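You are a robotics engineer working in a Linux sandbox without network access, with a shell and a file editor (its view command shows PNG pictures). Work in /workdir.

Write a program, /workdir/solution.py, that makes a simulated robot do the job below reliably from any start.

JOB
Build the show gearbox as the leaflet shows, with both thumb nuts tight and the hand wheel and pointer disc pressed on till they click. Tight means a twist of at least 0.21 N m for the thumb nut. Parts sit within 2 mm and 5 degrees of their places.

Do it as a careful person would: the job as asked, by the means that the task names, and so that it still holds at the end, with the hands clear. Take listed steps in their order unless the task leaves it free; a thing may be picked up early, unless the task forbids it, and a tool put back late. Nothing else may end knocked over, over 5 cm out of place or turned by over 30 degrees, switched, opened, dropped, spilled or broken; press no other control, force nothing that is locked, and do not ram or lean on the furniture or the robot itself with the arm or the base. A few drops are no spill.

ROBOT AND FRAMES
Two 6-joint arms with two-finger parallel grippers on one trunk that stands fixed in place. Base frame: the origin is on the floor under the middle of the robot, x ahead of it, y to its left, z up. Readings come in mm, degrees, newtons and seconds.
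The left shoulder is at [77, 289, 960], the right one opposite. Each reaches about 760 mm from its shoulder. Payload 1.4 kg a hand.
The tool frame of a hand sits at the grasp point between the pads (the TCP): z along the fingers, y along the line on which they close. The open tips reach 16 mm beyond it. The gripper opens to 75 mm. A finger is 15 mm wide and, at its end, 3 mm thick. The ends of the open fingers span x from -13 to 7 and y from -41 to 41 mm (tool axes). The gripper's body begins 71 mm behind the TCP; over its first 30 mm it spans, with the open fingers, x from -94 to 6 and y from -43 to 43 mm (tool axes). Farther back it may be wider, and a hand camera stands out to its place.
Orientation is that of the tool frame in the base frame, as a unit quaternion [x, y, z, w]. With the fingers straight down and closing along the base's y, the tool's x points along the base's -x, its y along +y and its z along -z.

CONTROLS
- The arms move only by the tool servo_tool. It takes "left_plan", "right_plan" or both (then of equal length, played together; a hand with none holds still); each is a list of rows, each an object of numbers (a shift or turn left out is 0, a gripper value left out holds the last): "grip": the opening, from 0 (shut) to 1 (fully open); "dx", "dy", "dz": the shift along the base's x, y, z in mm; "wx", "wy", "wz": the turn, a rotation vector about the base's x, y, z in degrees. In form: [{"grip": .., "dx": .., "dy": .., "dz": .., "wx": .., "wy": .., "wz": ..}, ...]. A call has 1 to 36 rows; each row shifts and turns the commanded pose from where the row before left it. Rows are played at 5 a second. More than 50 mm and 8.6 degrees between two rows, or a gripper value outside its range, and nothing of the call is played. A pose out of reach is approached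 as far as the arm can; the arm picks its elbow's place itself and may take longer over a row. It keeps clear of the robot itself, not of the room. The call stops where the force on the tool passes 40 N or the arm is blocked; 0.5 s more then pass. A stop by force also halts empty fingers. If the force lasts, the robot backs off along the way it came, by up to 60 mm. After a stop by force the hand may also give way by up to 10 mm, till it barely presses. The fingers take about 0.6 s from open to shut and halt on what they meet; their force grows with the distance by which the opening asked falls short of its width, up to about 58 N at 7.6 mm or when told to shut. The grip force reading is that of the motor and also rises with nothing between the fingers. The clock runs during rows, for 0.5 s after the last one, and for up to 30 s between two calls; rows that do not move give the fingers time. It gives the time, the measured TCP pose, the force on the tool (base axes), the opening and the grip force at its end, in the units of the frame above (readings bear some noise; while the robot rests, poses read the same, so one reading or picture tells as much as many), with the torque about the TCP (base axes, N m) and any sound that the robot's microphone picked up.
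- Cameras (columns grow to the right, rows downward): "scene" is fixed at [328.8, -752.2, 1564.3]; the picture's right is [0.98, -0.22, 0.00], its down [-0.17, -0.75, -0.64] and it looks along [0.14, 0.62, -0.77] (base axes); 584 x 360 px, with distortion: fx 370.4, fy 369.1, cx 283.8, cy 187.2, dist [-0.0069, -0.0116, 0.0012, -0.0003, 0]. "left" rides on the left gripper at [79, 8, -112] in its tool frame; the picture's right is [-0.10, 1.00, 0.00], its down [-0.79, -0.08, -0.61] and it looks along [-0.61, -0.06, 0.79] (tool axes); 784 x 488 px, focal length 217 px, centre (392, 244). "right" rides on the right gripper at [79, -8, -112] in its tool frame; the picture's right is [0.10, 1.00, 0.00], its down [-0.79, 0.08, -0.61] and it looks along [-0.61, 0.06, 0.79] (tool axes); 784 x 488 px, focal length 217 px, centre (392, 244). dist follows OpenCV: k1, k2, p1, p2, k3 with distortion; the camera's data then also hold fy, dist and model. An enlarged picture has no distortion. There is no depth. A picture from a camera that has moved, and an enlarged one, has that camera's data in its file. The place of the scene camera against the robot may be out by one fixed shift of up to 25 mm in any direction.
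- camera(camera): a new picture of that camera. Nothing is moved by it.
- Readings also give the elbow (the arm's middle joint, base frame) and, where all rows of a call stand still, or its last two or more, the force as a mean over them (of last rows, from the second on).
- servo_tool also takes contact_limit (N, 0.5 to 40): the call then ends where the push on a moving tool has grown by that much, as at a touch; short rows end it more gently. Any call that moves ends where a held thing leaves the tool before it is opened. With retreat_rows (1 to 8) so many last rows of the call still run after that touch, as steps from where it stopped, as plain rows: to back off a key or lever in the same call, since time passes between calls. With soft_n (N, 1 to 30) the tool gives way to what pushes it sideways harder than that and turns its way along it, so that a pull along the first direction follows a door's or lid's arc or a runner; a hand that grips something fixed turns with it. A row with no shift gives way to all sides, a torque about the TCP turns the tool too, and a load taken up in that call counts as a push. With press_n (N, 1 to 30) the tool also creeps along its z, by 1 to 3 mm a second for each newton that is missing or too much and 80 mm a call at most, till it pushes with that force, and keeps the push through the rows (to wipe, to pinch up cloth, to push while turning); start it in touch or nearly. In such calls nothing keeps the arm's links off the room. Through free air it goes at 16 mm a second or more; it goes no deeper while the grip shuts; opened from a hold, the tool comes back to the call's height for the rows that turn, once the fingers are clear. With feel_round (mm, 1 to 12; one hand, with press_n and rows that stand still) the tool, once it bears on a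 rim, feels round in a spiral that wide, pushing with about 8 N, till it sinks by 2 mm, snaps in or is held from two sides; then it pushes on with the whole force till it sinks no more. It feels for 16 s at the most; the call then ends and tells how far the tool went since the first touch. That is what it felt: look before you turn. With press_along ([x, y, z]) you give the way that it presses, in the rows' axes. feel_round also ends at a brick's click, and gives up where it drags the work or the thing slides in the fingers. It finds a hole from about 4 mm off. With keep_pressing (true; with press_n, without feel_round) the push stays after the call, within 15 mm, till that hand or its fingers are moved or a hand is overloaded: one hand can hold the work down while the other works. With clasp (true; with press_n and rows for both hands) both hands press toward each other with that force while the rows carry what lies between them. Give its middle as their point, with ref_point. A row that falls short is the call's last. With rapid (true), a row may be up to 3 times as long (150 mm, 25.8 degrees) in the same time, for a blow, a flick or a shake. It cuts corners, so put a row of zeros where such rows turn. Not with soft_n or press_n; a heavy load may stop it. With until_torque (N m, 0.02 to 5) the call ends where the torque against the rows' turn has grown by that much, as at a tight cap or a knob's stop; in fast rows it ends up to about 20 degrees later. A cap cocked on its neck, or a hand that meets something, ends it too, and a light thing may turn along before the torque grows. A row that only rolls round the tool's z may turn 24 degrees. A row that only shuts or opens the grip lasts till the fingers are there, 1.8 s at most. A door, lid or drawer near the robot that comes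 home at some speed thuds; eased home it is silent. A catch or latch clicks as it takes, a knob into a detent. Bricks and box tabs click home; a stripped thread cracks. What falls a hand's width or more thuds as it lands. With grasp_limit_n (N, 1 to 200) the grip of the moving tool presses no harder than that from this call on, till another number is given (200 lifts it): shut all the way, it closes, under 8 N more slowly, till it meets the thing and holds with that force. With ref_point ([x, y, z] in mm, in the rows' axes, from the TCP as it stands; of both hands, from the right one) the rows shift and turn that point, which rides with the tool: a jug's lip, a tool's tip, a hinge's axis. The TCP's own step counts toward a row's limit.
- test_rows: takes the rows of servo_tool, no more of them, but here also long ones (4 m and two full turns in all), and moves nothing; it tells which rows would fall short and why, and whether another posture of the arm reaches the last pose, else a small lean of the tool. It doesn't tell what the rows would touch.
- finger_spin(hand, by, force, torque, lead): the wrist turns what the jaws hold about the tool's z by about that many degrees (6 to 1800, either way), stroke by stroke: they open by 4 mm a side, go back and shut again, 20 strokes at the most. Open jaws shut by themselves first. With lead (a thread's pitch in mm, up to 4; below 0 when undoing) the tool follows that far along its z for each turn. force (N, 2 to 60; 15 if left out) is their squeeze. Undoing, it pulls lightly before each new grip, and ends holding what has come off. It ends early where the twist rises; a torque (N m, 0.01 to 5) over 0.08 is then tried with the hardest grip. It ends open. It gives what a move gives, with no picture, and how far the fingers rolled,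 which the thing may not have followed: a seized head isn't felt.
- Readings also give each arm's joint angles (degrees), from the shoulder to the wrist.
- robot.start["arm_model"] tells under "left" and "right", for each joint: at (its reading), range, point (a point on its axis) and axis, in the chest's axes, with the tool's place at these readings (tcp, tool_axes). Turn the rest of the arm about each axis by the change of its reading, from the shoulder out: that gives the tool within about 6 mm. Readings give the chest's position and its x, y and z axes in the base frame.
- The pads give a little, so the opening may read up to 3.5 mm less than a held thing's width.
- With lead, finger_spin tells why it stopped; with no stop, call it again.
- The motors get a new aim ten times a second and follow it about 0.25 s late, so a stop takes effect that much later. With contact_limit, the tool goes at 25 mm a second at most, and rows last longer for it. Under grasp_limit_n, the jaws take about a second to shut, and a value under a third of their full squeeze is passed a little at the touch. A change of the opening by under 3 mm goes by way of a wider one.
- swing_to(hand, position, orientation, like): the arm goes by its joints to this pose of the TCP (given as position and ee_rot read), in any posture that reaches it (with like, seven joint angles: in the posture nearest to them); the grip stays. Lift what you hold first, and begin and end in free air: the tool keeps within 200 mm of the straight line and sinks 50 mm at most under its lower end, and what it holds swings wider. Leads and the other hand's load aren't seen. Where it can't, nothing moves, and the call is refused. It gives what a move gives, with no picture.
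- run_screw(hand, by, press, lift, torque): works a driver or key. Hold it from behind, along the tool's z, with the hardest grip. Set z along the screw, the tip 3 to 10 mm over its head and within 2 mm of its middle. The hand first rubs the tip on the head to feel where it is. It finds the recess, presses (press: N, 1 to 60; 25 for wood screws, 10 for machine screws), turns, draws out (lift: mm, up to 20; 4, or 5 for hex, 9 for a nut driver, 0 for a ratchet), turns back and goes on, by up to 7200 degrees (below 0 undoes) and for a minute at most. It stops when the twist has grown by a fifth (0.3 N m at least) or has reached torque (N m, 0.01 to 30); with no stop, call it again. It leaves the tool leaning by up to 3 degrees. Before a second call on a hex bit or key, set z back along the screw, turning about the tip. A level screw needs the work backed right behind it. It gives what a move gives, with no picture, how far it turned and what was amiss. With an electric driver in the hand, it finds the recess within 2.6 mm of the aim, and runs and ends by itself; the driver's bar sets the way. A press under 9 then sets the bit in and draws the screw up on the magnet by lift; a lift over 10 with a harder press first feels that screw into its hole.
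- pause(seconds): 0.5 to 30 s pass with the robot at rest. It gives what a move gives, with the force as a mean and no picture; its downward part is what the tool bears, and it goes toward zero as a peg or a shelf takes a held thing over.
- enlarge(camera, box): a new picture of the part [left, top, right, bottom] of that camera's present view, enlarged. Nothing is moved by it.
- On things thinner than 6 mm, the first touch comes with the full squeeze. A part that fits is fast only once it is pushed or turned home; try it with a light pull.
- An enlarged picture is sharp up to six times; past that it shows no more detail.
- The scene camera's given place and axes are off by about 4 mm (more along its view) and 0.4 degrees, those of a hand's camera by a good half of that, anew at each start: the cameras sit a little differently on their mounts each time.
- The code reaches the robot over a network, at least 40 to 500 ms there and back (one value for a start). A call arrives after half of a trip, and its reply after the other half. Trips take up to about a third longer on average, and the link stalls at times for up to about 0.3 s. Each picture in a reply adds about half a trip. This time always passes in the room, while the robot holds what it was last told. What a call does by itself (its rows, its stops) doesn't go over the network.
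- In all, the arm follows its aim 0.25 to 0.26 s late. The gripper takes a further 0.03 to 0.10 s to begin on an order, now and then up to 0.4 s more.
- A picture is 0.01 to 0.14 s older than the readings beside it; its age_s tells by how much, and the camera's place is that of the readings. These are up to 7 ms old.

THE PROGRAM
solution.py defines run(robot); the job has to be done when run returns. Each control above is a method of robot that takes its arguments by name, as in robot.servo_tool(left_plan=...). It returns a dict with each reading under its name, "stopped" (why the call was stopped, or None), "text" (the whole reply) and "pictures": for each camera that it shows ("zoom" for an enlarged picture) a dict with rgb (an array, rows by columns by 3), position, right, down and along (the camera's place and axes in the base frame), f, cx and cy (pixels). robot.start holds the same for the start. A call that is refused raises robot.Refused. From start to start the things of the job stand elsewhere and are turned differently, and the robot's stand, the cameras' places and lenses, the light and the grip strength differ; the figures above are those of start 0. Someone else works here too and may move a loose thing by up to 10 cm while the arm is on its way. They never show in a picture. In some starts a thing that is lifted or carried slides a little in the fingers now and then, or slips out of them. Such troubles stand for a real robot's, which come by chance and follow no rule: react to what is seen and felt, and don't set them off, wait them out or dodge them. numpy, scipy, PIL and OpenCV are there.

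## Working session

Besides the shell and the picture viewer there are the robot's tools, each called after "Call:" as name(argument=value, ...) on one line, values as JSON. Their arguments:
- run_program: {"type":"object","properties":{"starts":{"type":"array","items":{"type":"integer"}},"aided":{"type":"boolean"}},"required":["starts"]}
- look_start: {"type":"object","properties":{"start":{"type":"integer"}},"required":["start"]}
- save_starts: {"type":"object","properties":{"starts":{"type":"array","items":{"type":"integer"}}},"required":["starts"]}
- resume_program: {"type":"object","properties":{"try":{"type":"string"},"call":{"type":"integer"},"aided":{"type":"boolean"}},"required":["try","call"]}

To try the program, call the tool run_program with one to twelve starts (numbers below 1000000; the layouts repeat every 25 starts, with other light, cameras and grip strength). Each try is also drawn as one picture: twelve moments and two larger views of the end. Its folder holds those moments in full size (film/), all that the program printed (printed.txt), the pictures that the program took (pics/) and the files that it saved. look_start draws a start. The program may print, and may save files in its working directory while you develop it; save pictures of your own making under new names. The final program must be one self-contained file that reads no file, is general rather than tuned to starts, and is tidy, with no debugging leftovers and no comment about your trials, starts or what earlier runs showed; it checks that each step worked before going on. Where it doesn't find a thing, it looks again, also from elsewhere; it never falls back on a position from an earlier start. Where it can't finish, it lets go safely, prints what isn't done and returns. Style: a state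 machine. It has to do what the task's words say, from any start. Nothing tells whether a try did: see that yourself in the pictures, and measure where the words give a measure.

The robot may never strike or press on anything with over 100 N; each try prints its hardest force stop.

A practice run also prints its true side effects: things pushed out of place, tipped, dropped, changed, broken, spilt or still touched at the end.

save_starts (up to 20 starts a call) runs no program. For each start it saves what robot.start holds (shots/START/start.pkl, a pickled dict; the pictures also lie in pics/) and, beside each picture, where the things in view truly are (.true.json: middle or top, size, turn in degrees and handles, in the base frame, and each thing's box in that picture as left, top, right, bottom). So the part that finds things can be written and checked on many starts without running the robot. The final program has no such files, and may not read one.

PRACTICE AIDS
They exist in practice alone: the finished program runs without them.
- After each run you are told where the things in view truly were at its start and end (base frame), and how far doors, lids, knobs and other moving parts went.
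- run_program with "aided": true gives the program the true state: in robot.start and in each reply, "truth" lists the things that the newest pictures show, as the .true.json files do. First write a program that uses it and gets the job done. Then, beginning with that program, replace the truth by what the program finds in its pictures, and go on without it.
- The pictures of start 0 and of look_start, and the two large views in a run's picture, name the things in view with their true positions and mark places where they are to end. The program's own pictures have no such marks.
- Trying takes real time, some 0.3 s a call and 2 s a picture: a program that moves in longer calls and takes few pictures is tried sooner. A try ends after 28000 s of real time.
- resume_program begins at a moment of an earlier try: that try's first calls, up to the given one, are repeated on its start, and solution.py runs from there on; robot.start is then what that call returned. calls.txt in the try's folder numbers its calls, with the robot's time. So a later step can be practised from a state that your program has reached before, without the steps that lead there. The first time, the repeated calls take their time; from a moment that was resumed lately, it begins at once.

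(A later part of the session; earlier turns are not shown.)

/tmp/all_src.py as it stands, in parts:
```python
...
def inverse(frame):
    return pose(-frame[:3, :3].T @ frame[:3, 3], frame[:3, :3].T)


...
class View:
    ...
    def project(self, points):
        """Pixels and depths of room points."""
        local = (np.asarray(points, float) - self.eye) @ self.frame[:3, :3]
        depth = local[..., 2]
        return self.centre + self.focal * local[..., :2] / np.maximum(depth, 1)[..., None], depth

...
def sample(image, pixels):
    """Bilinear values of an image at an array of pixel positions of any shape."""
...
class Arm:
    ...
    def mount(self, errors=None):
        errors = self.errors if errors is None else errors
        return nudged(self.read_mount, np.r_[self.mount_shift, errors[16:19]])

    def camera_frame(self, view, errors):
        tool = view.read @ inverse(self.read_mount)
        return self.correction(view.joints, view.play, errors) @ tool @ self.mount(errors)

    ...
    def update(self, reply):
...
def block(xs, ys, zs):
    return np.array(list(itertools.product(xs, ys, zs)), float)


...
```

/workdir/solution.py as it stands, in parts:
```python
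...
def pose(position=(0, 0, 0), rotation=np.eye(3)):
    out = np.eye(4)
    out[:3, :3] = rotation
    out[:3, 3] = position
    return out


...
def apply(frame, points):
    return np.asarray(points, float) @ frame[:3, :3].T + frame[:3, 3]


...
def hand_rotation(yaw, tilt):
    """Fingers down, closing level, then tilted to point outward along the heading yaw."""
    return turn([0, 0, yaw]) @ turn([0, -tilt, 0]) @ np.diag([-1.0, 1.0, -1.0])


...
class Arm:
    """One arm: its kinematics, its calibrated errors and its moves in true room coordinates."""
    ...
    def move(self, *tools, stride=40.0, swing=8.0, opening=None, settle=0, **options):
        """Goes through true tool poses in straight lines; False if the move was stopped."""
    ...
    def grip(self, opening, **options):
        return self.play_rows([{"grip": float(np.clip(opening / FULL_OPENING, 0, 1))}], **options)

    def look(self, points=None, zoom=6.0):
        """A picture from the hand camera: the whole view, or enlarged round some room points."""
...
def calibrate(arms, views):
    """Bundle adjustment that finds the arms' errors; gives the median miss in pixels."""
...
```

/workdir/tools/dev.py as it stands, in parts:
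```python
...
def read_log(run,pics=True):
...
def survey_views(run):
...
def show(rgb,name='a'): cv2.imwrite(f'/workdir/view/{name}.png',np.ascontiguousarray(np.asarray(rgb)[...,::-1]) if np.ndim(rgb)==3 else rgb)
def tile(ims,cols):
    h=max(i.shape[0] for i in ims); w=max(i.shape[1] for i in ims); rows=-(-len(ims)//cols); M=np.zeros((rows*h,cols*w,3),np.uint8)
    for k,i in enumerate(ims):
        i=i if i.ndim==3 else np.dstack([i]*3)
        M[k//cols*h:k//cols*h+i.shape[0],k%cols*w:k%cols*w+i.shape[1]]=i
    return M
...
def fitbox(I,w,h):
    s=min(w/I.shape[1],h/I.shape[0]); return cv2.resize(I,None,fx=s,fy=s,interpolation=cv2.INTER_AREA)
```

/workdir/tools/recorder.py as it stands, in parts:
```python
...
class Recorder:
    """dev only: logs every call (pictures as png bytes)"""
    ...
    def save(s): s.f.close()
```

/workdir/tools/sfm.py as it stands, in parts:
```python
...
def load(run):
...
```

```bash
cd /workdir && cat tools/dev.py tools/recorder.py tools/closeups.py tools/shapes_fit.py
```

```text
"""offline helpers: exec(open('/workdir/tools/dev.py').read())"""
import pickle, glob, os, sys, types, time, json
_src=''.join(open(f).read()+'\n\n' for f in sorted(glob.glob('/workdir/src/*.py')))
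open('/tmp/all_src.py','w').write(_src)
exec(compile(_src,'/tmp/all_src.py','exec'))
np.set_printoptions(precision=2,suppress=True,linewidth=200)
def read_log(run,pics=True):
    out=[]; f=open(f'/workdir/runs/{run}/log.pkl','rb')
    while True:
        try: out.append(pickle.load(f))
        except Exception: break
    files=sorted([f for f in glob.glob(f'/workdir/runs/{run}/pics/*.png') if not os.path.basename(f).startswith('000_')],key=lambda f:int(os.path.basename(f).split('_')[0]))
    for n,k,r in out:
        for c,p in r.get('pictures',{}).items():
            if n=='start': p['rgb']=cv2.imdecode(np.frombuffer(p['rgb'],np.uint8),1)
            elif files:
                p['file']=files.pop(0)
                if pics: p['rgb']=cv2.imread(p['file'])[...,::-1]
    return out
def survey_views(run):
    log=read_log(run); robot=types.SimpleNamespace(start=log[0][2]); arms=[Arm(robot,s) for s in ('left','right')]; V=[]; truth={}
    for n,k,r in log:
        for t in r.get('truth',[]): truth[(t['name'],tuple(t['centre']))]=t
        for a in arms:
            if 'left_position' in r: a.update(r)
            if a.side in r['pictures'] or (n=='enlarge' and k['camera']==a.side):
                v=View(r['pictures'].get(a.side) or r['pictures']['zoom']); v.arm,v.joints,v.play,v.opening=a,a.joints,a.play,a.opening; v.frame=a.camera_frame(v,a.errors); V.append(v)
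    return arms,V,list(truth.values())
def show(rgb,name='a'): cv2.imwrite(f'/workdir/view/{name}.png',np.ascontiguousarray(np.asarray(rgb)[...,::-1]) if np.ndim(rgb)==3 else rgb)
def tile(ims,cols):
    h=max(i.shape[0] for i in ims); w=max(i.shape[1] for i in ims); rows=-(-len(ims)//cols); M=np.zeros((rows*h,cols*w,3),np.uint8)
    for k,i in enumerate(ims):
        i=i if i.ndim==3 else np.dstack([i]*3)
        M[k//cols*h:k//cols*h+i.shape[0],k%cols*w:k%cols*w+i.shape[1]]=i
    return M
def overlay(view,items,k=1,others=(),crop=None):
    I=cv2.resize(view.rgb,None,fx=k,fy=k,interpolation=cv2.INTER_CUBIC); allp=[]
    for n,(shape,frame) in enumerate(items):
        c=Contour(view,shape,frame,others,most=900); px=c.drawn(frame)[0]; allp.append(px)
        for p in px: cv2.circle(I,tuple(int(round(((a+.5)*k-.5)*16)) for a in p),12,[(255,0,255),(0,255,0),(255,255,0),(0,255,255)][n%4],-1,cv2.LINE_AA,4)
    if crop is not None and len(allp[0]):
        p=allp[0]*k; lo=np.maximum(p.min(0)-crop,0).astype(int); hi=(p.max(0)+crop).astype(int); I=I[lo[1]:hi[1],lo[0]:hi[0]]
    return np.ascontiguousarray(I[::-1,::-1])
def fitbox(I,w,h):
    s=min(w/I.shape[1],h/I.shape[0]); return cv2.resize(I,None,fx=s,fy=s,interpolation=cv2.INTER_AREA)

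import pickle as _pickle, time as _time
class Recorder:
    """dev only: logs every call (pictures as png bytes)"""
    def __init__(s,robot):
        s.robot=robot; s.start=robot.start; s.Refused=robot.Refused; s.f=open('log.pkl','wb'); s.n=0; s.put('start',{},robot.start,0)
    def put(s,name,k,r,dt):
        d={a:b for a,b in r.items() if a!='pictures'}; d['real']=dt
        d['pictures']={c:{**p,'rgb':cv2.imencode('.png',np.ascontiguousarray(p['rgb']))[1].tobytes() if name=='start' else None} for c,p in r['pictures'].items()}
        _pickle.dump((name,k,d),s.f); s.f.flush()
    def __getattr__(s,name):
        def f(**k):
            t=_time.time(); r=getattr(s.robot,name)(**k); s.n+=1; s.put(name,k,r,_time.time()-t); return r
        return f
    def save(s): s.f.close()

SURVEY = [(300, 470, 930, 20, 0), (430, 450, 895, 5, 18), (330, 400, 900, -45, 8), (480, 320, 915, -10, 15),
          (310, 290, 885, 5, 30), (260, 210, 930, -55, 0), (390, 170, 880, 20, 20), (560, 160, 920, -15, 35),
          (290, 80, 930, 0, 0), (390, 30, 870, -50, 32), (350, -30, 905, -15, 15), (530, -40, 890, -30, 42)]
def run(robot):
    robot=Recorder(robot)
    arms=[Arm(robot,s) for s in ('left','right')]
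    park=lambda a: pose([250,450*a.outward,960],hand_rotation(20*a.outward,0))
    for a in arms: a.move(park(a))
    V=[]
    for a in arms:
        for x,y,z,yaw,tilt in SURVEY:
            T=pose([x,y*a.outward,z],hand_rotation(yaw*a.outward,tilt))
            if not a.move(T,settle=2): print('stop',a.reply['stopped'])
            V.append(a.look())
        a.move(park(a))
    t=_time.time(); print(calibrate(arms,V),_time.time()-t)
    L=[('shaft',542,122,35,64),('pinion',479,272,18,64),('yellow',382,197,30,24),('short',624,266,10,13),('nut',561,40,16,15),('stud',455,17,20,73),('hole',455,-50,30,14)]
    R=[('blue',414,-501,30,24),('pillar',531,-437,12,38),('bush',460,-364,16,14),('pointer',569,-315,23,19),('output',402,-280,30,39),('wheel',595,-208,28,40),('long',540,-114,10,25),('hole',455,-130,30,14),('bridge',315,-170,45,18)]
    Z=[]
    for a,things in zip(arms,(L,R)):
        for name,x,y,r,h in things:
            c=np.array([x,y,740+h/2]); az=heading(c-a.foot); d=norm((c-a.foot)[:2]); u=turn([0,0,az])[:,0]
            box=c+np.array(list(itertools.product((-r-4,r+4),(-r-4,r+4),(-h/2-4,h/2+4))))
            for back,z,tilt in ((-40,860,max(5,(d+40-440)/4.2)),(50,835,30)):
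                p=c-u*back; p[2]=z; T=pose(p,hand_rotation(az,tilt))
                cam=apply(T,[79,0,-112])
                if cam[0]<190: T=pose(p,hand_rotation(az,10)); T=shifted(T,u*20)
                a.move(T,settle=2); v=a.look(box); v.name=name; Z.append(v); V.append(a.look()); v.wide=V[-1]
        a.move(park(a))
    robot.save()
exec(open('/workdir/tools/dev.py').read())
arms,V,truth=pickle.load(open('cache/close.pkl','rb')); Z=[v for v in V if v.focal>220]; W=[v for v in V if v.focal<220]
L=[('shaft',542,122),('pinion',479,272),('yellow',382,197),('short',624,266),('nut',561,40),('stud',455,17),('hole',455,-50),('blue',414,-501),('pillar',531,-437),('bush',460,-364),('pointer',569,-315),('output',402,-280),('wheel',595,-208),('long',540,-114),('hole2',455,-130),('bridge',315,-90)]
views={n:Z[2*k:2*k+2] for k,(n,_,_) in enumerate(L)}; where={n:(x,y) for n,x,y in L}

def tube(r,h,b,i,c): return Shape([drum(r,0,h,b)],[(0,i,h,c)])
def dbl(h1,h2,i): return Shape(gear(21,0,h1)+gear(11,h1,h2),[(0,i,h2,0)])
def knurl(r,k,l,h): return np.concatenate([ring(a,z,count=48) for a,z in ((r,l),(r+k,l+.5),(r+k,h-.5),(r,h))])
def base(t,sx,sr,sh,sb,i,c,dy,dr,y0): return Shape([block((-125,125),(y0,y0+90),(0,t))]+[drum(sr,1,sh,sb,x) for x in (-sx,sx)],[(x,i,t,c) for x in (-60,-20,20,60)],[ring(dr,t,x,-dy) for x in (-60,-20,20,60)],2)
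def bridge(sx,i1,c1,i2,c2,i3,c3): return Shape([block((-122,122),(-18,18),(12,18))],[(s*x,i,18,c) for s in (1,-1) for x,i,c in ((sx,i1,c1),(60,i2,c2),(20,i3,c3))],spacing=2)
views['base']=views['stud']+views['hole']+views['hole2']+W[36:40]+W[54:56]+W[44:52]; where['base']=(455,-90); views['bridge']+=W[18:24]+W[56:58]
M={'shaft':(lambda r,b:Shape([drum(r,18,58,b)]),dict(r=4,b=1),0),
 'short':(tube,dict(r=8,h=12.5,b=.5,i=4.4,c=.8),0),'long':(tube,dict(r=8,h=25,b=.5,i=4.4,c=.8),0),'pillar':(tube,dict(r=10,h=38,b=.5,i=4.4,c=.8),0),
 'nut':(lambda r,k,h,l,i:Shape([knurl(r,k,l,h),drum(7,0,l)],[(0,i,h,0)],[ring(r,h)]),dict(r=13.2,k=.6,h=14.5,l=4,i=4.3),0),
 'bush':(lambda r,h,l,i,r2,b:Shape([drum(r,l,h),drum(r2,0,l+2,b)],[(0,i,h,0)]),dict(r=14,h=13.5,l=5.5,i=8.3,r2=11,b=.8),0),
 'pointer':(lambda r,h,l,b,r2,a1,a2,a3:Shape([drum(r,l,h,b),drum(r2,0,l)],[],[np.array([[a1,0,h],[-a2,a3,h],[-a2,-a3,h]])]),dict(r=21,h=19,l=10,b=1,r2=12,a1=18,a2=2,a3=6),-78),
 'wheel':(lambda r,k,h,l,x,r2,b:Shape([knurl(r,k,l,h),drum(12,0,l),drum(r2,h-3,40,b,x)],[],[ring(r,h)]),dict(r=25.2,k=.5,h=20,l=10,x=17,r2=5,b=1),94),
 'pinion':(lambda h1,r,b,i,h:Shape(gear(11,0,h1)+[drum(r,1,h,b)],[(0,i,h,0)]),dict(h1=11,r=8,b=1,i=4.15,h=64),-53),
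 'output':(lambda h1,r,b,i,h:Shape(gear(21,0,h1)+[drum(r,1,h,b)],[(0,i,h,0)]),dict(h1=11,r=8,b=1,i=4.15,h=39),-143),
 'yellow':(dbl,dict(h1=11,h2=24,i=4.15),14),'blue':(dbl,dict(h1=11,h2=24,i=4.15),120),
 'base':(lambda **k:base(y0=k.pop('y')-50,**k),dict(t=14,sx=107,sr=4,sh=73,sb=1,i=4.2,c=.8,dy=33,dr=6.5,y=5),-90),
 'bridge':(bridge,dict(sx=107,i1=4.5,c1=.6,i2=11,c2=.6,i3=4.5,c3=.6),-90)}
def cost(shape,frame,vs):
    f=refine(shape,frame,vs,spread(5,5,.2,2),reaches=(.6,.4)); c=[];w=[]
    for v in vs:
        C=Contour(v,shape,f.frame,most=3000); o,s=C.offsets(f.frame,.7); c.append(1-s*np.exp(-(o/C.scale/.3)**2)); w.append(shape.lengths[C.index])
    return np.average(np.concatenate(c),weights=np.concatenate(w)),f
if __name__=='__main__':
  ims=[]
  for n in (sys.argv[1:] or M):
    make,p,yaw=M[n]; vs=views[n]; sh=make(**p); F=pose(np.array([*where[n],745 if n=='shaft' else 740])+[9.5+where[n][1]*.009,-7.5-(where[n][0]-500)*.008,-2.9-(where[n][0]-500)*.014-where[n][1]*.002],turn([-.15,.8,-.5])@turn([0,0,yaw]))
    f=search(sh,[F],vs,grid(([.5,0,0],8),([0,.5,0],8),([0,0,.5],8)),blur=.5)
    f=refine(sh,f.frame,vs,spread(5,5,.2,2)); best,f=cost(sh,f.frame,vs)
    for d in (.5,.2,.08):
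        for k in p:
            for sg in (1,-1):
                while True:
                    q=dict(p); q[k]+=sg*d
                    if q[k]<0.05: break
                    c,g=cost(make(**q),f.frame,vs)
                    if c<best-1e-4: best,f,p=c,g,q
                    else: break
    print(n,round(best,2),round(f.support,2),difference(f.frame,F),{k:round(v,2) for k,v in p.items()},flush=True)
    ims+=[fitbox(overlay(v,[(make(**p),f.frame)],1.5,crop=20),520,400) for v in (vs[1:2] if n not in ('base','bridge') else vs[:6:2]+vs[1:2] if n=='base' else vs[:2])]
  show(tile(ims[-6:],3))
```

View /workdir/start0/pics/000_scene.png

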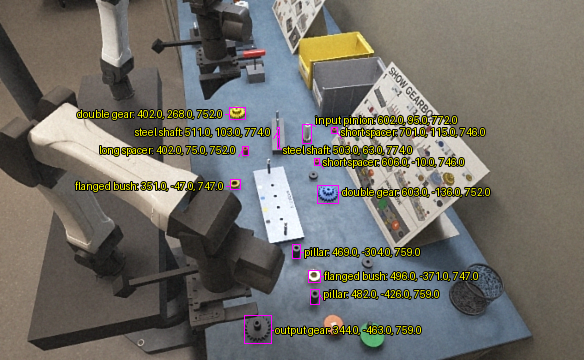

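```bash
cd /workdir && ls runs/008_start2 runs/008_start2/pics | head -120; cat shots/2/pics/000_scene.true.json | head -60; cat tools/mont.py
```

```text
runs/008_start2:
calls.txt
film
film.png
log.pkl
pics
printed.txt
solution.py

runs/008_start2/pics:
000_left.json
000_left.png
000_right.json
000_right.png
000_scene.json
000_scene.png
004_left.json
004_left.png
007_left.json
007_left.png
009_left.json
009_left.png
011_left.json
011_left.png
014_left.json
014_left.png
016_left.json
016_left.png
019_left.json
019_left.png
021_left.json
021_left.png
023_left.json
023_left.png
026_left.json
026_left.png
028_left.json
028_left.png
030_left.json
030_left.png
034_right.json
034_right.png
036_right.json
036_right.png
039_right.json
039_right.png
041_right.json
041_right.png
043_right.json
043_right.png
046_right.json
046_right.png
048_right.json
048_right.png
051_right.json
051_right.png
053_right.json
053_right.png
056_right.json
056_right.png
058_right.json
058_right.png
060_right.json
060_right.png
065_zoom.json
065_zoom.png
066_left.json
066_left.png
068_zoom.json
068_zoom.png
069_left.json
069_left.png
071_zoom.json
071_zoom.png
072_left.json
072_left.png
075_zoom.json
075_zoom.png
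076_left.json
076_left.png
078_zoom.json
078_zoom.png
079_left.json
079_left.png
081_zoom.json
081_zoom.png
082_left.json
082_left.png
085_zoom.json
085_zoom.png
086_left.json
086_left.png
088_zoom.json
088_zoom.png
089_left.json
089_left.png
091_zoom.json
091_zoom.png
092_left.json
092_left.png
095_zoom.json
095_zoom.png
096_left.json
096_left.png
098_zoom.json
098_zoom.png
099_left.json
099_left.png
101_zoom.json
101_zoom.png
102_left.json
102_left.png
105_zoom.json
105_zoom.png
106_left.json
106_left.png
108_zoom.json
108_zoom.png
109_left.json
109_left.png
{"time_s": 0.0, "things": [{"name": "steel shaft", "centre": [551.0, 242.0, 774.0], "size": [8.0, 8.0, 58.0], "yaw": -94.0, "tilt": 0, "foot_top_z": [745.0, 803.0], "box": [198, 270, 205, 291]}, {"name": "steel shaft", "centre": [548.0, 202.0, 774.0], "size": [8.0, 8.0, 58.0], "yaw": -94.0, "tilt": 0, "foot_top_z": [745.0, 803.0], "box": [213, 254, 220, 275]}, {"name": "steel shaft", "centre": [545.0, 162.0, 774.0], "size": [8.0, 8.0, 58.0], "yaw": -94.0, "tilt": 0, "foot_top_z": [745.0, 803.0], "box": [227, 240, 233, 260]}, {"name": "steel shaft", "centre": [542.0, 122.0, 774.0], "size": [8.0, 8.0, 58.0], "yaw": -94.0, "tilt": 0, "foot_top_z": [745.0, 803.0], "box": [241, 226, 247, 246]}, {"name": "input pinion", "centre": [479.0, 272.0, 772.0], "size": [31.0, 32.0, 64.0], "yaw": -53.0, "tilt": 0, "foot_top_z": [740.0, 804.0], "box": [222, 297, 243, 335]}, {"name": "double gear", "centre": [414.0, -501.0, 752.0], "size": [57.0, 57.0, 24.0], "yaw": 120.0, "tilt": 0, "foot_top_z": [740.0, 764.0], "box": [396, 105, 418, 121]}, {"name": "double gear", "centre": [382.0, 197.0, 752.0], "size": [57.0, 57.0, 24.0], "yaw": 14.0, "tilt": 0, "foot_top_z": [740.0, 764.0], "box": [291, 296, 327, 329]}, {"name": "output gear",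 "centre": [402.0, -280.0, 759.0], "size": [57.0, 57.0, 39.0], "yaw": -143.0, "tilt": 0, "foot_top_z": [740.0, 779.0], "box": [374, 144, 400, 167]}, {"name": "short spacer", "centre": [624.0, 266.0, 746.0], "size": [16.0, 15.0, 12.0], "yaw": -75.0, "tilt": 0, "foot_top_z": [740.0, 752.0], "box": [153, 284, 164, 296]}, {"name": "short spacer", "centre": [593.0, -106.0, 746.0], "size": [16.0, 15.0, 12.0], "yaw": -24.0, "tilt": 0, "foot_top_z": [740.0, 752.0], "box": [273, 172, 280, 180]}, {"name": "long spacer", "centre": [540.0, -114.0, 752.0], "size": [16.0, 15.0, 25.0], "yaw": -80.0, "tilt": 0, "foot_top_z": [740.0, 765.0]}, {"name": "bridge plate", "centre": [315.0, -90.0, 755.0], "size": [244.0, 36.0, 6.0], "yaw": -90.0, "tilt": 0, "foot_top_z": [752.0, 758.0], "box": [372, 177, 426, 259]}, {"name": "pillar", "centre": [259.0, -86.0, 759.0], "size": [20.0, 19.0, 38.0], "yaw": -123.0, "tilt": 0, "foot_top_z": [740.0, 778.0], "box": [423, 211, 437, 233]}, {"name": "flanged bush", "centre": [460.0, -364.0, 747.0], "size": [28.0, 28.0, 14.0], "yaw": -67.0, "tilt": 0, "foot_top_z": [740.0, 753.0], "box": [368, 129, 380, 138]}, {"name": "pillar", "centre": [531.0, -437.0, 759.0], "size": [20.0, 19.0, 38.0], "yaw": -145.0, "tilt": 0, "foot_top_z": [740.0, 778.0]}, {"name": "flanged bush", "centre": [380.0, -160.0, 747.0], "size": [28.0, 28.0, 14.0], "yaw": 12.0, "tilt": 0, "foot_top_z": [740.0, 753.0]}]}import sys, cv2, numpy as np
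# usage: mont.py out cols scale files...
out, cols, sc = sys.argv[1], int(sys.argv[2]), float(sys.argv[3])
ims=[]
for f in sys.argv[4:]:
    im=cv2.imread(f)
    im=cv2.resize(im,None,fx=sc,fy=sc,interpolation=cv2.INTER_AREA if sc<1 else cv2.INTER_CUBIC)
    cv2.putText(im,'/'.join(f.split('/')[-3::2]),(3,12),0,0.4,(0,255,255),1)
    ims.append(im)
h=max(i.shape[0] for i in ims); w=max(i.shape[1] for i in ims)
rows=(len(ims)+cols-1)//cols
M=np.zeros((rows*h,cols*w,3),np.uint8)
for k,i in enumerate(ims):
    M[(k//cols)*h:(k//cols)*h+i.shape[0],(k%cols)*w:(k%cols)*w+i.shape[1]]=i
cv2.imwrite(out,M)
```

```bash
cd /workdir && P=runs/008_start2/pics; ls $P/*.png | tail -68 | xargs -n1 basename | tr '\n' ' '; python3 tools/mont.py view/a.png 2 1 $P/019_left.png $P/028_left.png $P/098_zoom.png $P/099_left.png $P/105_zoom.png $P/108_zoom.png
```

```text
053_right.png 056_right.png 058_right.png 060_right.png 065_zoom.png 066_left.png 068_zoom.png 069_left.png 071_zoom.png 072_left.png 075_zoom.png 076_left.png 078_zoom.png 079_left.png 081_zoom.png 082_left.png 085_zoom.png 086_left.png 088_zoom.png 089_left.png 091_zoom.png 092_left.png 095_zoom.png 096_left.png 098_zoom.png 099_left.png 101_zoom.png 102_left.png 105_zoom.png 106_left.png 108_zoom.png 109_left.png 113_zoom.png 114_right.png 116_zoom.png 117_right.png 119_zoom.png 120_right.png 123_zoom.png 124_right.png 126_zoom.png 127_right.png 129_zoom.png 130_right.png 133_zoom.png 134_right.png 136_zoom.png 137_right.png 139_zoom.png 140_right.png 142_zoom.png 143_right.png 146_zoom.png 147_right.png 149_zoom.png 150_right.png 152_zoom.png 153_right.png 155_zoom.png 156_right.png 159_zoom.png 160_right.png 162_zoom.png 163_right.png 165_zoom.png 166_right.png 168_zoom.png 169_right.png 
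```

View /workdir/view/a.png

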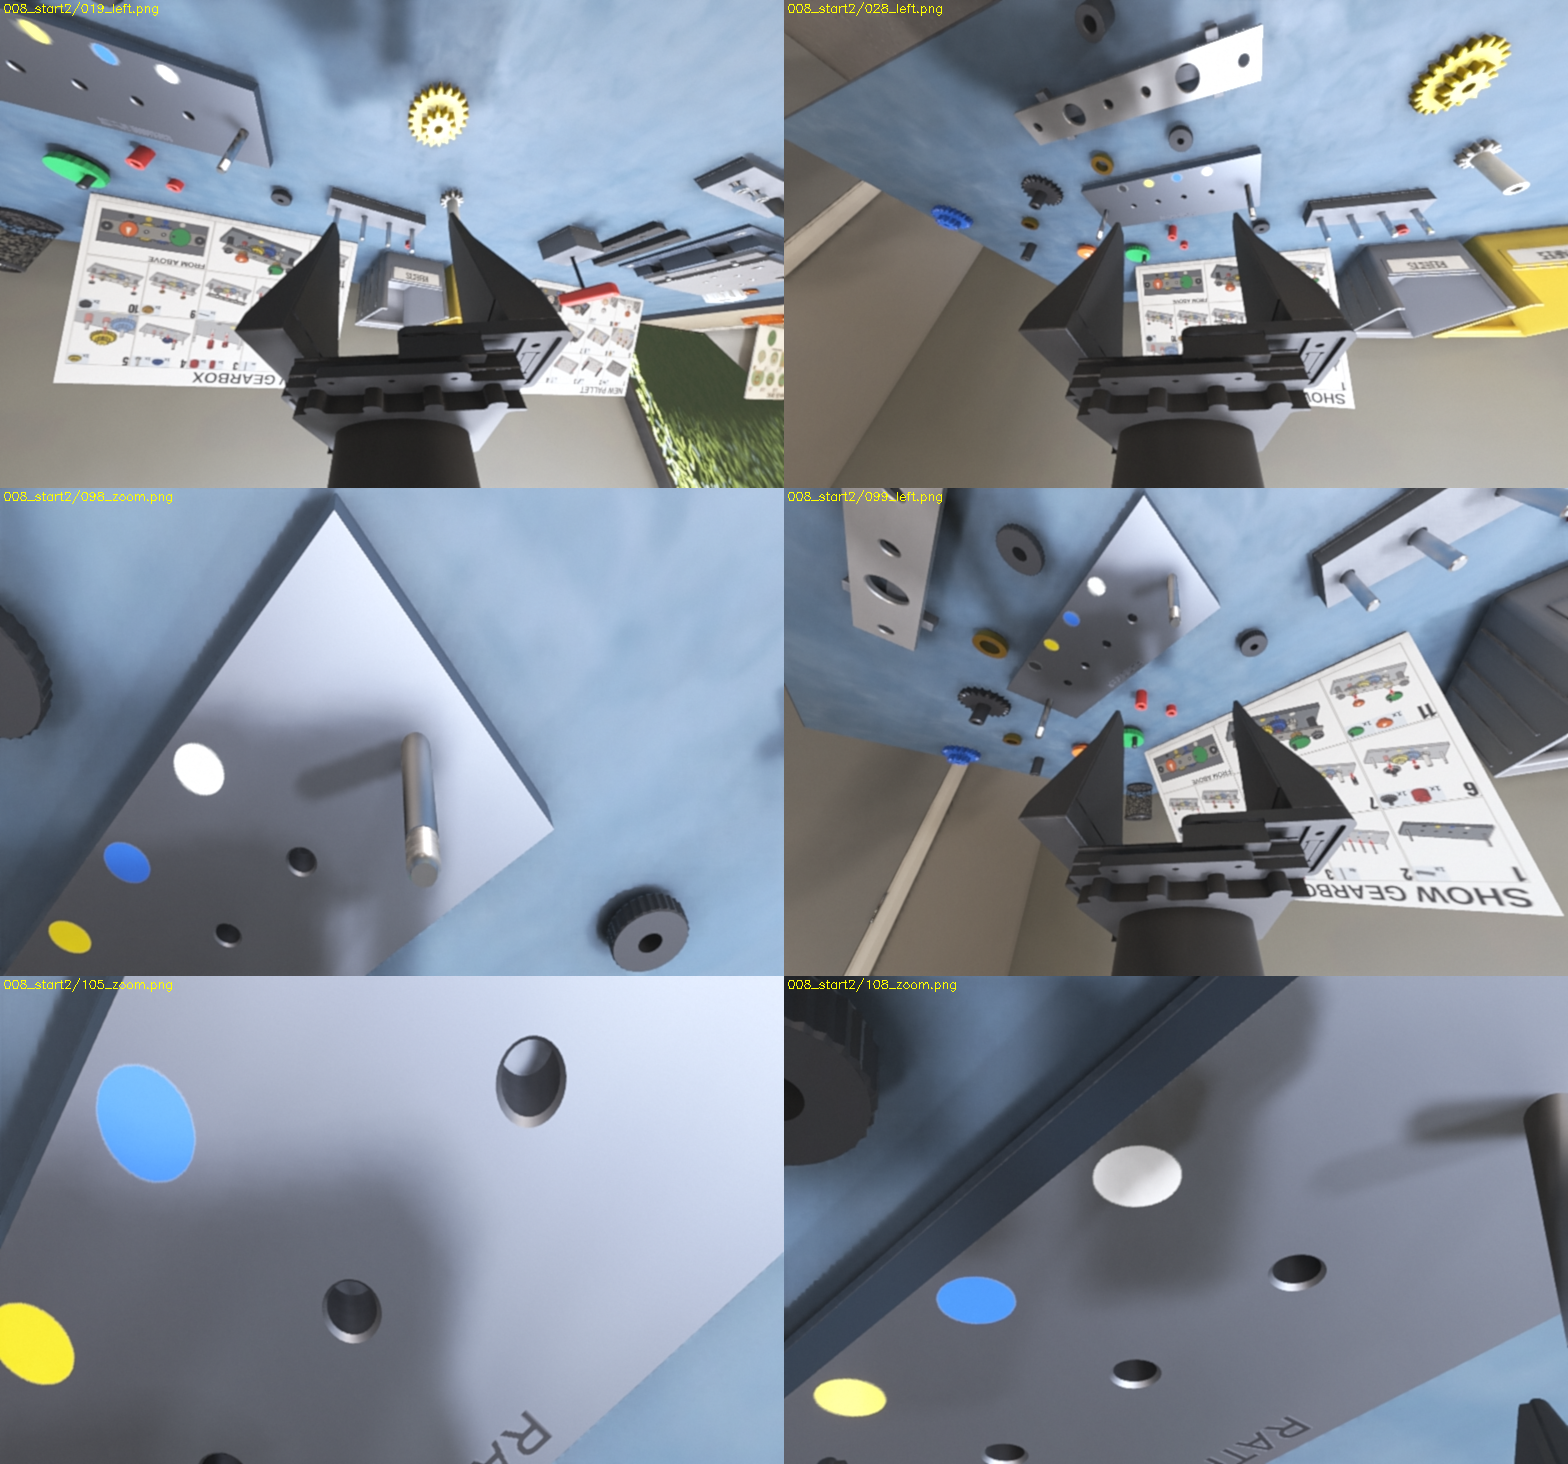

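```bash
cd /workdir && ls runs/003_start11/pics runs/004_start11/pics runs/005_start2/pics | grep png | tr '\n' ' '; cat runs/005_start2/solution.py | tail -40; cat runs/004_start11/solution.py | tail -30
```

```text
000_left.png 000_right.png 000_scene.png 001_zoom.png 002_zoom.png 003_zoom.png 004_zoom.png 005_zoom.png 006_zoom.png 007_zoom.png 008_zoom.png 009_zoom.png 010_zoom.png 011_zoom.png 012_zoom.png 013_zoom.png 014_zoom.png 015_zoom.png 000_left.png 000_right.png 000_scene.png 090_right.png 091_zoom.png 092_zoom.png 000_left.png 000_right.png 000_scene.png 002_zoom.png 003_zoom.png 007_zoom.png 008_zoom.png 010_zoom.png 011_zoom.png 014_zoom.png 015_zoom.png 016_left.png     def strip(s,r):
        d={a:b for a,b in r.items() if a!='pictures'}
        d['pictures']={c:{k:v for k,v in p.items() if k!='rgb'} for c,p in r['pictures'].items()}
        return d
    def call(s,name,**k):
        r=getattr(s.robot,name)(**k)
        s.log.append((name,k,s.strip(r)))
        if 'left_position' in r: s.last=r
        return r
    def pose(s,h): return np.array(s.last[h+'_position']), Rot.from_quat(s.last[h+'_ee_rot']).as_matrix()
    def move(s,h,P,R,grip=None,step=40,**kw):
        p,r=s.pose(h); d=np.array(P)-p; w=Rot.from_matrix(R@r.T).as_rotvec(degrees=True)
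        n=int(max(1,np.ceil(np.linalg.norm(d)/step),np.ceil(np.linalg.norm(w)/8)))
        row=dict(zip(('dx','dy','dz','wx','wy','wz'),map(float,np.r_[d,w]/n)))
        if grip is not None: row['grip']=grip
        return s.call('servo_tool',**{h+'_plan':[row]*n+[{'dx':0}]},**kw)
    def save(s): pickle.dump(s.log,open('log.pkl','wb'))
def run(robot):
    e=E(robot)
    sc=robot.start['pictures']['scene']
    def zoom(P,half):
        v=np.array(P)-sc['position']; z=v@sc['along']; u=sc['cx']+sc['f']*(v@sc['right'])/z; w=sc['cy']+sc['f']*(v@sc['down'])/z
        k=half*sc['f']/z
        e.call('enlarge',camera='scene',box=[u-k*1.62,w-k,u+k*1.62,w+k])
    P=np.array([380,300,1000.])
    v=P-sc['position']; v/=np.linalg.norm(v)
    y=-v; z=np.array([0.6,0,-0.8]); z-=y*(z@y); z/=np.linalg.norm(z); R=np.c_[np.cross(y,z),y,z]
    r=e.move('left',P,R,grip=0.0); print(r['stopped'],r['left_joint angles'])
    zoom(P-R[:,2]*90,130); zoom(P-R[:,2]*20,45)
    r=e.move('left',P,R,grip=1.0)
    R2=R@Rot.from_euler('z',45,degrees=True).as_matrix()
    r=e.move('left',P,R2); print(r['stopped'],r['left_joint angles'])
    zoom(P-R[:,2]*90,130); zoom(P-R[:,2]*20,60)
    R2=R@Rot.from_euler('z',-90,degrees=True).as_matrix()
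    r=e.move('left',P,R2); print(r['stopped'],r['left_joint angles'])
    zoom(P-R[:,2]*90,130); zoom(P-R[:,2]*20,60)
    r=e.move('left',P,R2,grip=0.1)
    zoom(P-R[:,2]*90,130); zoom(P-R[:,2]*20,60)
    e.call('camera',camera='left')
    e.save()
import pickle, time, numpy as np
from scipy.spatial.transform import Rotation as Rot
def run(robot):
    log=[]
    def call(name, **k):
        t=time.time()
        r=getattr(robot,name)(**k)
        log.append((name,k,{a:b for a,b in r.items() if a!='pictures'}))
        print(name, 'real %.2f'%(time.time()-t), list(r.get('pictures',{}).keys()))
        return r
    r=call('servo_tool', right_plan=[{'dx':0}])
    print(r['text']); print(r.keys())
    def show(r): print(r['time'], r['right_position'], np.round((Rot.from_quat(r['right_ee_rot'])*Rot.from_quat([0,1,0,0]).inv()).as_rotvec(degrees=True),2), r['right_contact_force'], r['right_joint angles'], r['stopped'])
    show(r)
    for plan in ([{'dx':0}]*3,[{'dx':25,'dy':40}]*6,[{'dx':0}]*3,[{'dz':-20}]*4,[{'dx':0}]*3):
        r=call('servo_tool', right_plan=plan); show(r)
    for ax in ('dx','dy','dz'):
        for d in [1]*8+[-1]*12+[1]*4:
            r=robot.servo_tool(right_plan=[{ax:d}]); print(ax,d,end=' '); show(r)
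    r=call('camera',camera='right'); print(r['text'], r.keys(), {k:v for k,v in r['pictures']['right'].items() if k!='rgb'})
    r=call('enlarge',camera='right',box=[300,180,480,300]); print(r['text'], r.keys(), {k:v for k,v in r['pictures']['zoom'].items() if k!='rgb'}, r['pictures']['zoom']['rgb'].shape)
    r=call('enlarge',camera='right',box=[350,180,430,300]); print(r['text'], r.keys(), {k:v for k,v in r['pictures']['zoom'].items() if k!='rgb'}, r['pictures']['zoom']['rgb'].shape)
    r=call('test_rows',right_plan=[{'dx':400}]); print(r)
    r=call('test_rows',right_plan=[{'dx':10}]); print(r)
    r=call('pause',seconds=0.5); print(r)
```

```bash
cd /workdir && cat > tools/build.sh <<'EOF'
#!/bin/bash
# usage: build.sh [extra files...]  -> solution.py = src/*.py + extras
cd /workdir; python3 - "$@" <<'PY'
import sys,glob
parts=[open(f).read().rstrip('\n') for f in sorted(glob.glob('src/*.py'))+sys.argv[1:]]
open('solution.py','w').write('\n\n\n'.join(parts)+'\n')
PY
python3 -m py_compile solution.py && wc -l solution.py
EOF
chmod +x tools/build.sh
cat > /tmp/exp.py <<'EOF'
SURVEY = [(300, 470, 930, 20, 0), (430, 450, 895, 5, 18), (330, 400, 900, -45, 8), (480, 320, 915, -10, 15),
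          (310, 290, 885, 5, 30), (260, 210, 930, -55, 0), (390, 170, 880, 20, 20), (560, 160, 920, -15, 35),
          (290, 80, 930, 0, 0), (390, 30, 870, -50, 32), (350, -30, 905, -15, 15), (530, -40, 890, -30, 42)]
def run(robot):
    robot=Recorder(robot)
    arms=[Arm(robot,s) for s in ('left','right')]
    park=lambda a: pose([250,450*a.outward,960],hand_rotation(20*a.outward,0))
    for a in arms: a.move(park(a))
    V=[]
    for a in arms:
        for x,y,z,yaw,tilt in SURVEY:
            T=pose([x,y*a.outward,z],hand_rotation(yaw*a.outward,tilt))
            if not a.move(T,settle=2): print('stop',a.reply['stopped'])
            V.append(a.look())
        a.move(park(a))
    print(calibrate(arms,V))
    L,R=arms
    for a in arms:
        for op in (75,50,25,10,0):
            a.grip(op); a.look(apply(a.tool,block((-15,10),(-op/2-8,op/2+8),(-30,22)))); print(a.opening)
        a.grip(75)
    R.move(pose([380,-60,930],hand_rotation(75,45)),settle=2)
    for op,yaw,tilt,z in ((75,0,0,890),(30,0,0,890),(30,-45,0,890),(30,-90,0,890),(75,-90,0,890),(30,-135,0,890),(30,45,0,890),(30,75,0,890),(30,-90,35,890)):
        L.move(pose([390,90,z],hand_rotation(yaw,tilt)),settle=3,opening=op)
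        R.look(apply(L.tool,block((-100,90),(-60,60),(-150,22)))); R.look(apply(L.tool,block((-30,10),(-op/2-8,op/2+8),(-35,22))))
    robot.save()
EOF
tools/build.sh tools/recorder.py /tmp/exp.py
```

```text
741 solution.py
```

Call:
run_program(starts=[2])

```text
start 2: the program ran to its end; ended at 121 s after 102 calls; force stops 0; side effects: none; picture: runs/009_start2/film.png
truly, at the start (base frame, mm): steel shaft middle [551.0, 242.0, 774.0], turned -94.0 degrees; steel shaft middle [548.0, 202.0, 774.0], turned -94.0 degrees; steel shaft middle [545.0, 162.0, 774.0], turned -94.0 degrees; steel shaft middle [542.0, 122.0, 774.0], turned -94.0 degrees; input pinion middle [479.0, 272.0, 772.0], turned -53.0 degrees; double gear middle [414.0, -501.0, 752.0], turned 120.0 degrees; double gear middle [382.0, 197.0, 752.0], turned 14.0 degrees; output gear middle [402.0, -280.0, 759.0], turned -143.0 degrees; short spacer middle [624.0, 266.0, 746.0], turned -75.0 degrees; short spacer middle [593.0, -106.0, 746.0], turned -24.0 degrees; long spacer middle [540.0, -114.0, 752.0], turned -80.0 degrees; bridge plate middle [315.0, -90.0, 755.0], turned -90.0 degrees; pillar middle [259.0, -86.0, 759.0], turned -123.0 degrees; flanged bush middle [460.0, -364.0, 747.0], turned -67.0 degrees; pillar middle [531.0, -437.0, 759.0], turned -145.0 degrees; flanged bush middle [380.0, -160.0, 747.0], turned 12.0 degrees
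truly, at the end (base frame, mm): steel shaft middle [551.0, 242.0, 774.0], turned -94.0 degrees; steel shaft middle [548.0, 202.0, 774.0], turned -94.0 degrees; steel shaft middle [545.0, 162.0, 774.0], turned -94.0 degrees; steel shaft middle [542.0, 122.0, 774.0], turned -94.0 degrees; input pinion middle [479.0, 272.0, 772.0], turned -53.0 degrees; double gear middle [414.0, -501.0, 752.0], turned 120.0 degrees; double gear middle [382.0, 197.0, 752.0], turned 14.0 degrees; output gear middle [402.0, -280.0, 759.0], turned -143.0 degrees; short spacer middle [624.0, 266.0, 746.0], turned -75.0 degrees; short spacer middle [593.0, -106.0, 746.0], turned -24.0 degrees; long spacer middle [540.0, -114.0, 752.0], turned -80.0 degrees; bridge plate middle [315.0, -90.0, 755.0], turned -90.0 degrees; pillar middle [259.0, -86.0, 759.0], turned -123.0 degrees; flanged bush middle [460.0, -364.0, 747.0], turned -67.0 degrees; pillar middle [531.0, -437.0, 759.0], turned -145.0 degrees; flanged bush middle [380.0, -160.0, 747.0], turned 12.0 degrees
0.20000380213161104
75.0
50.0
25.0
10.0
0.0
75.0
50.0
25.0
10.0
0.0
```

```bash
cd /workdir && cat > /tmp/a.py <<'EOF'
exec(open('/workdir/tools/dev.py').read())
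arms,V,_=survey_views('009_start2'); W=[v for v in V if v.focal<220][2:]; Z=[v for v in V if v.focal>220]
print(calibrate(arms,W),len(Z))
for v in Z: v.frame=v.arm.camera_frame(v,v.arm.errors)
log=read_log('009_start2',False); tools=[]
for n,k,r in log:
    if 'left_position' in r: arms[0].update(r)
    if n=='enlarge': tools.append((arms[0].tool,arms[0].opening))
for v,t in zip(Z,tools): v.other=t
for a in arms: a.robot=None; a.reply=None
pickle.dump((arms,W,Z),open('cache/hand.pkl','wb'))
show(tile([fitbox(v.rgb[::-1,::-1],520,330) for v in [Z[k] for k in (0,2,3,10,12,13,16,17,18,19,22,26)]],3))
EOF
python3 /tmp/a.py
```

```text
0.2000038021336279 28
```

View /workdir/view/a.png

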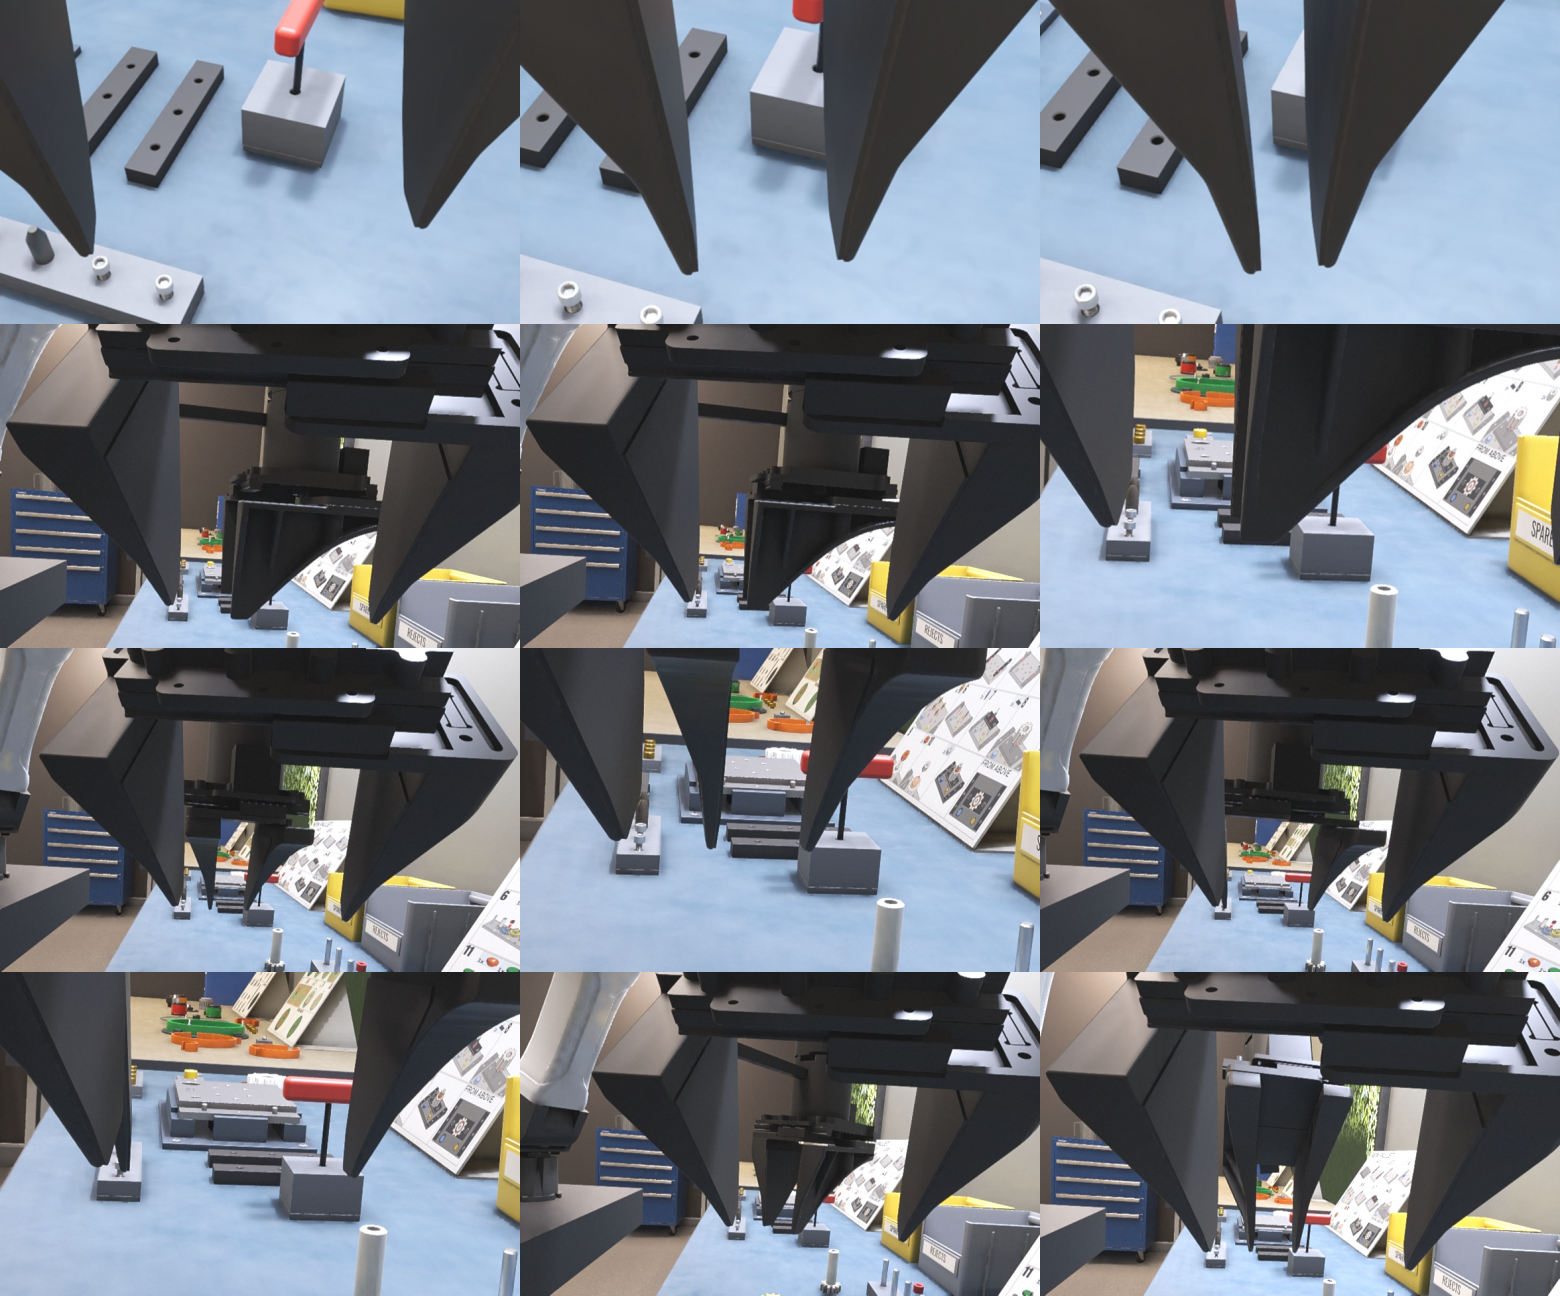

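```bash
cd /workdir && cat > /tmp/a.py <<'EOF'
exec(open('/workdir/tools/dev.py').read())
arms,W,Z=pickle.load(open('cache/hand.pkl','rb'))
def rect(v,T,o,a,b,ar,br,k=5):
    A,B=np.meshgrid(np.arange(ar[0],ar[1],1/k),np.arange(br[0],br[1],1/k))
    P=apply(T,np.array(o)+A[...,None]*np.array(a)+B[...,None]*np.array(b))
    I=sample(v.rgb,v.project(P)[0]); I=(255*(I/255.)**.5).astype(np.uint8).copy()
    for x in range(-200,200,10):
        u=int((x-ar[0])*k); w=int((x-br[0])*k)
        for y in range(-200,200,10): cv2.circle(I,(u,int((y-br[0])*k)),1,(255,0,0),-1)
        cv2.putText(I,str(x),(u-10,10),0,.35,(255,255,0)); cv2.putText(I,str(x),(0,w+4),0,.35,(255,255,0))
    return I
ims=[rect(Z[12],Z[12].other[0],(0,-17,0),(1,0,0),(0,0,1),(-105,25),(-105,25),4),rect(Z[16],Z[16].other[0],(-5,0,0),(0,1,0),(0,0,1),(-65,65),(-105,25),4),rect(Z[26],Z[26].other[0],(6,0,0),(0,1,0),(0,0,1),(-65,65),(-105,25),4)]
own=lambda v:v.frame@inverse(v.arm.mount())
ims+=[rect(W[0],own(W[0]),(6.5,0,0),(0,1,0),(0,0,1),(-65,65),(-105,25),4),rect(Z[3],own(Z[3]),(6.5,0,0),(0,1,0),(0,0,1),(-26,26),(-30,22),10),rect(Z[13],Z[13].other[0],(0,-17,0),(1,0,0),(0,0,1),(-40,12),(-30,22),10)]
show(tile(ims,3))
EOF
python3 /tmp/a.py
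```

```text
(no output)
```

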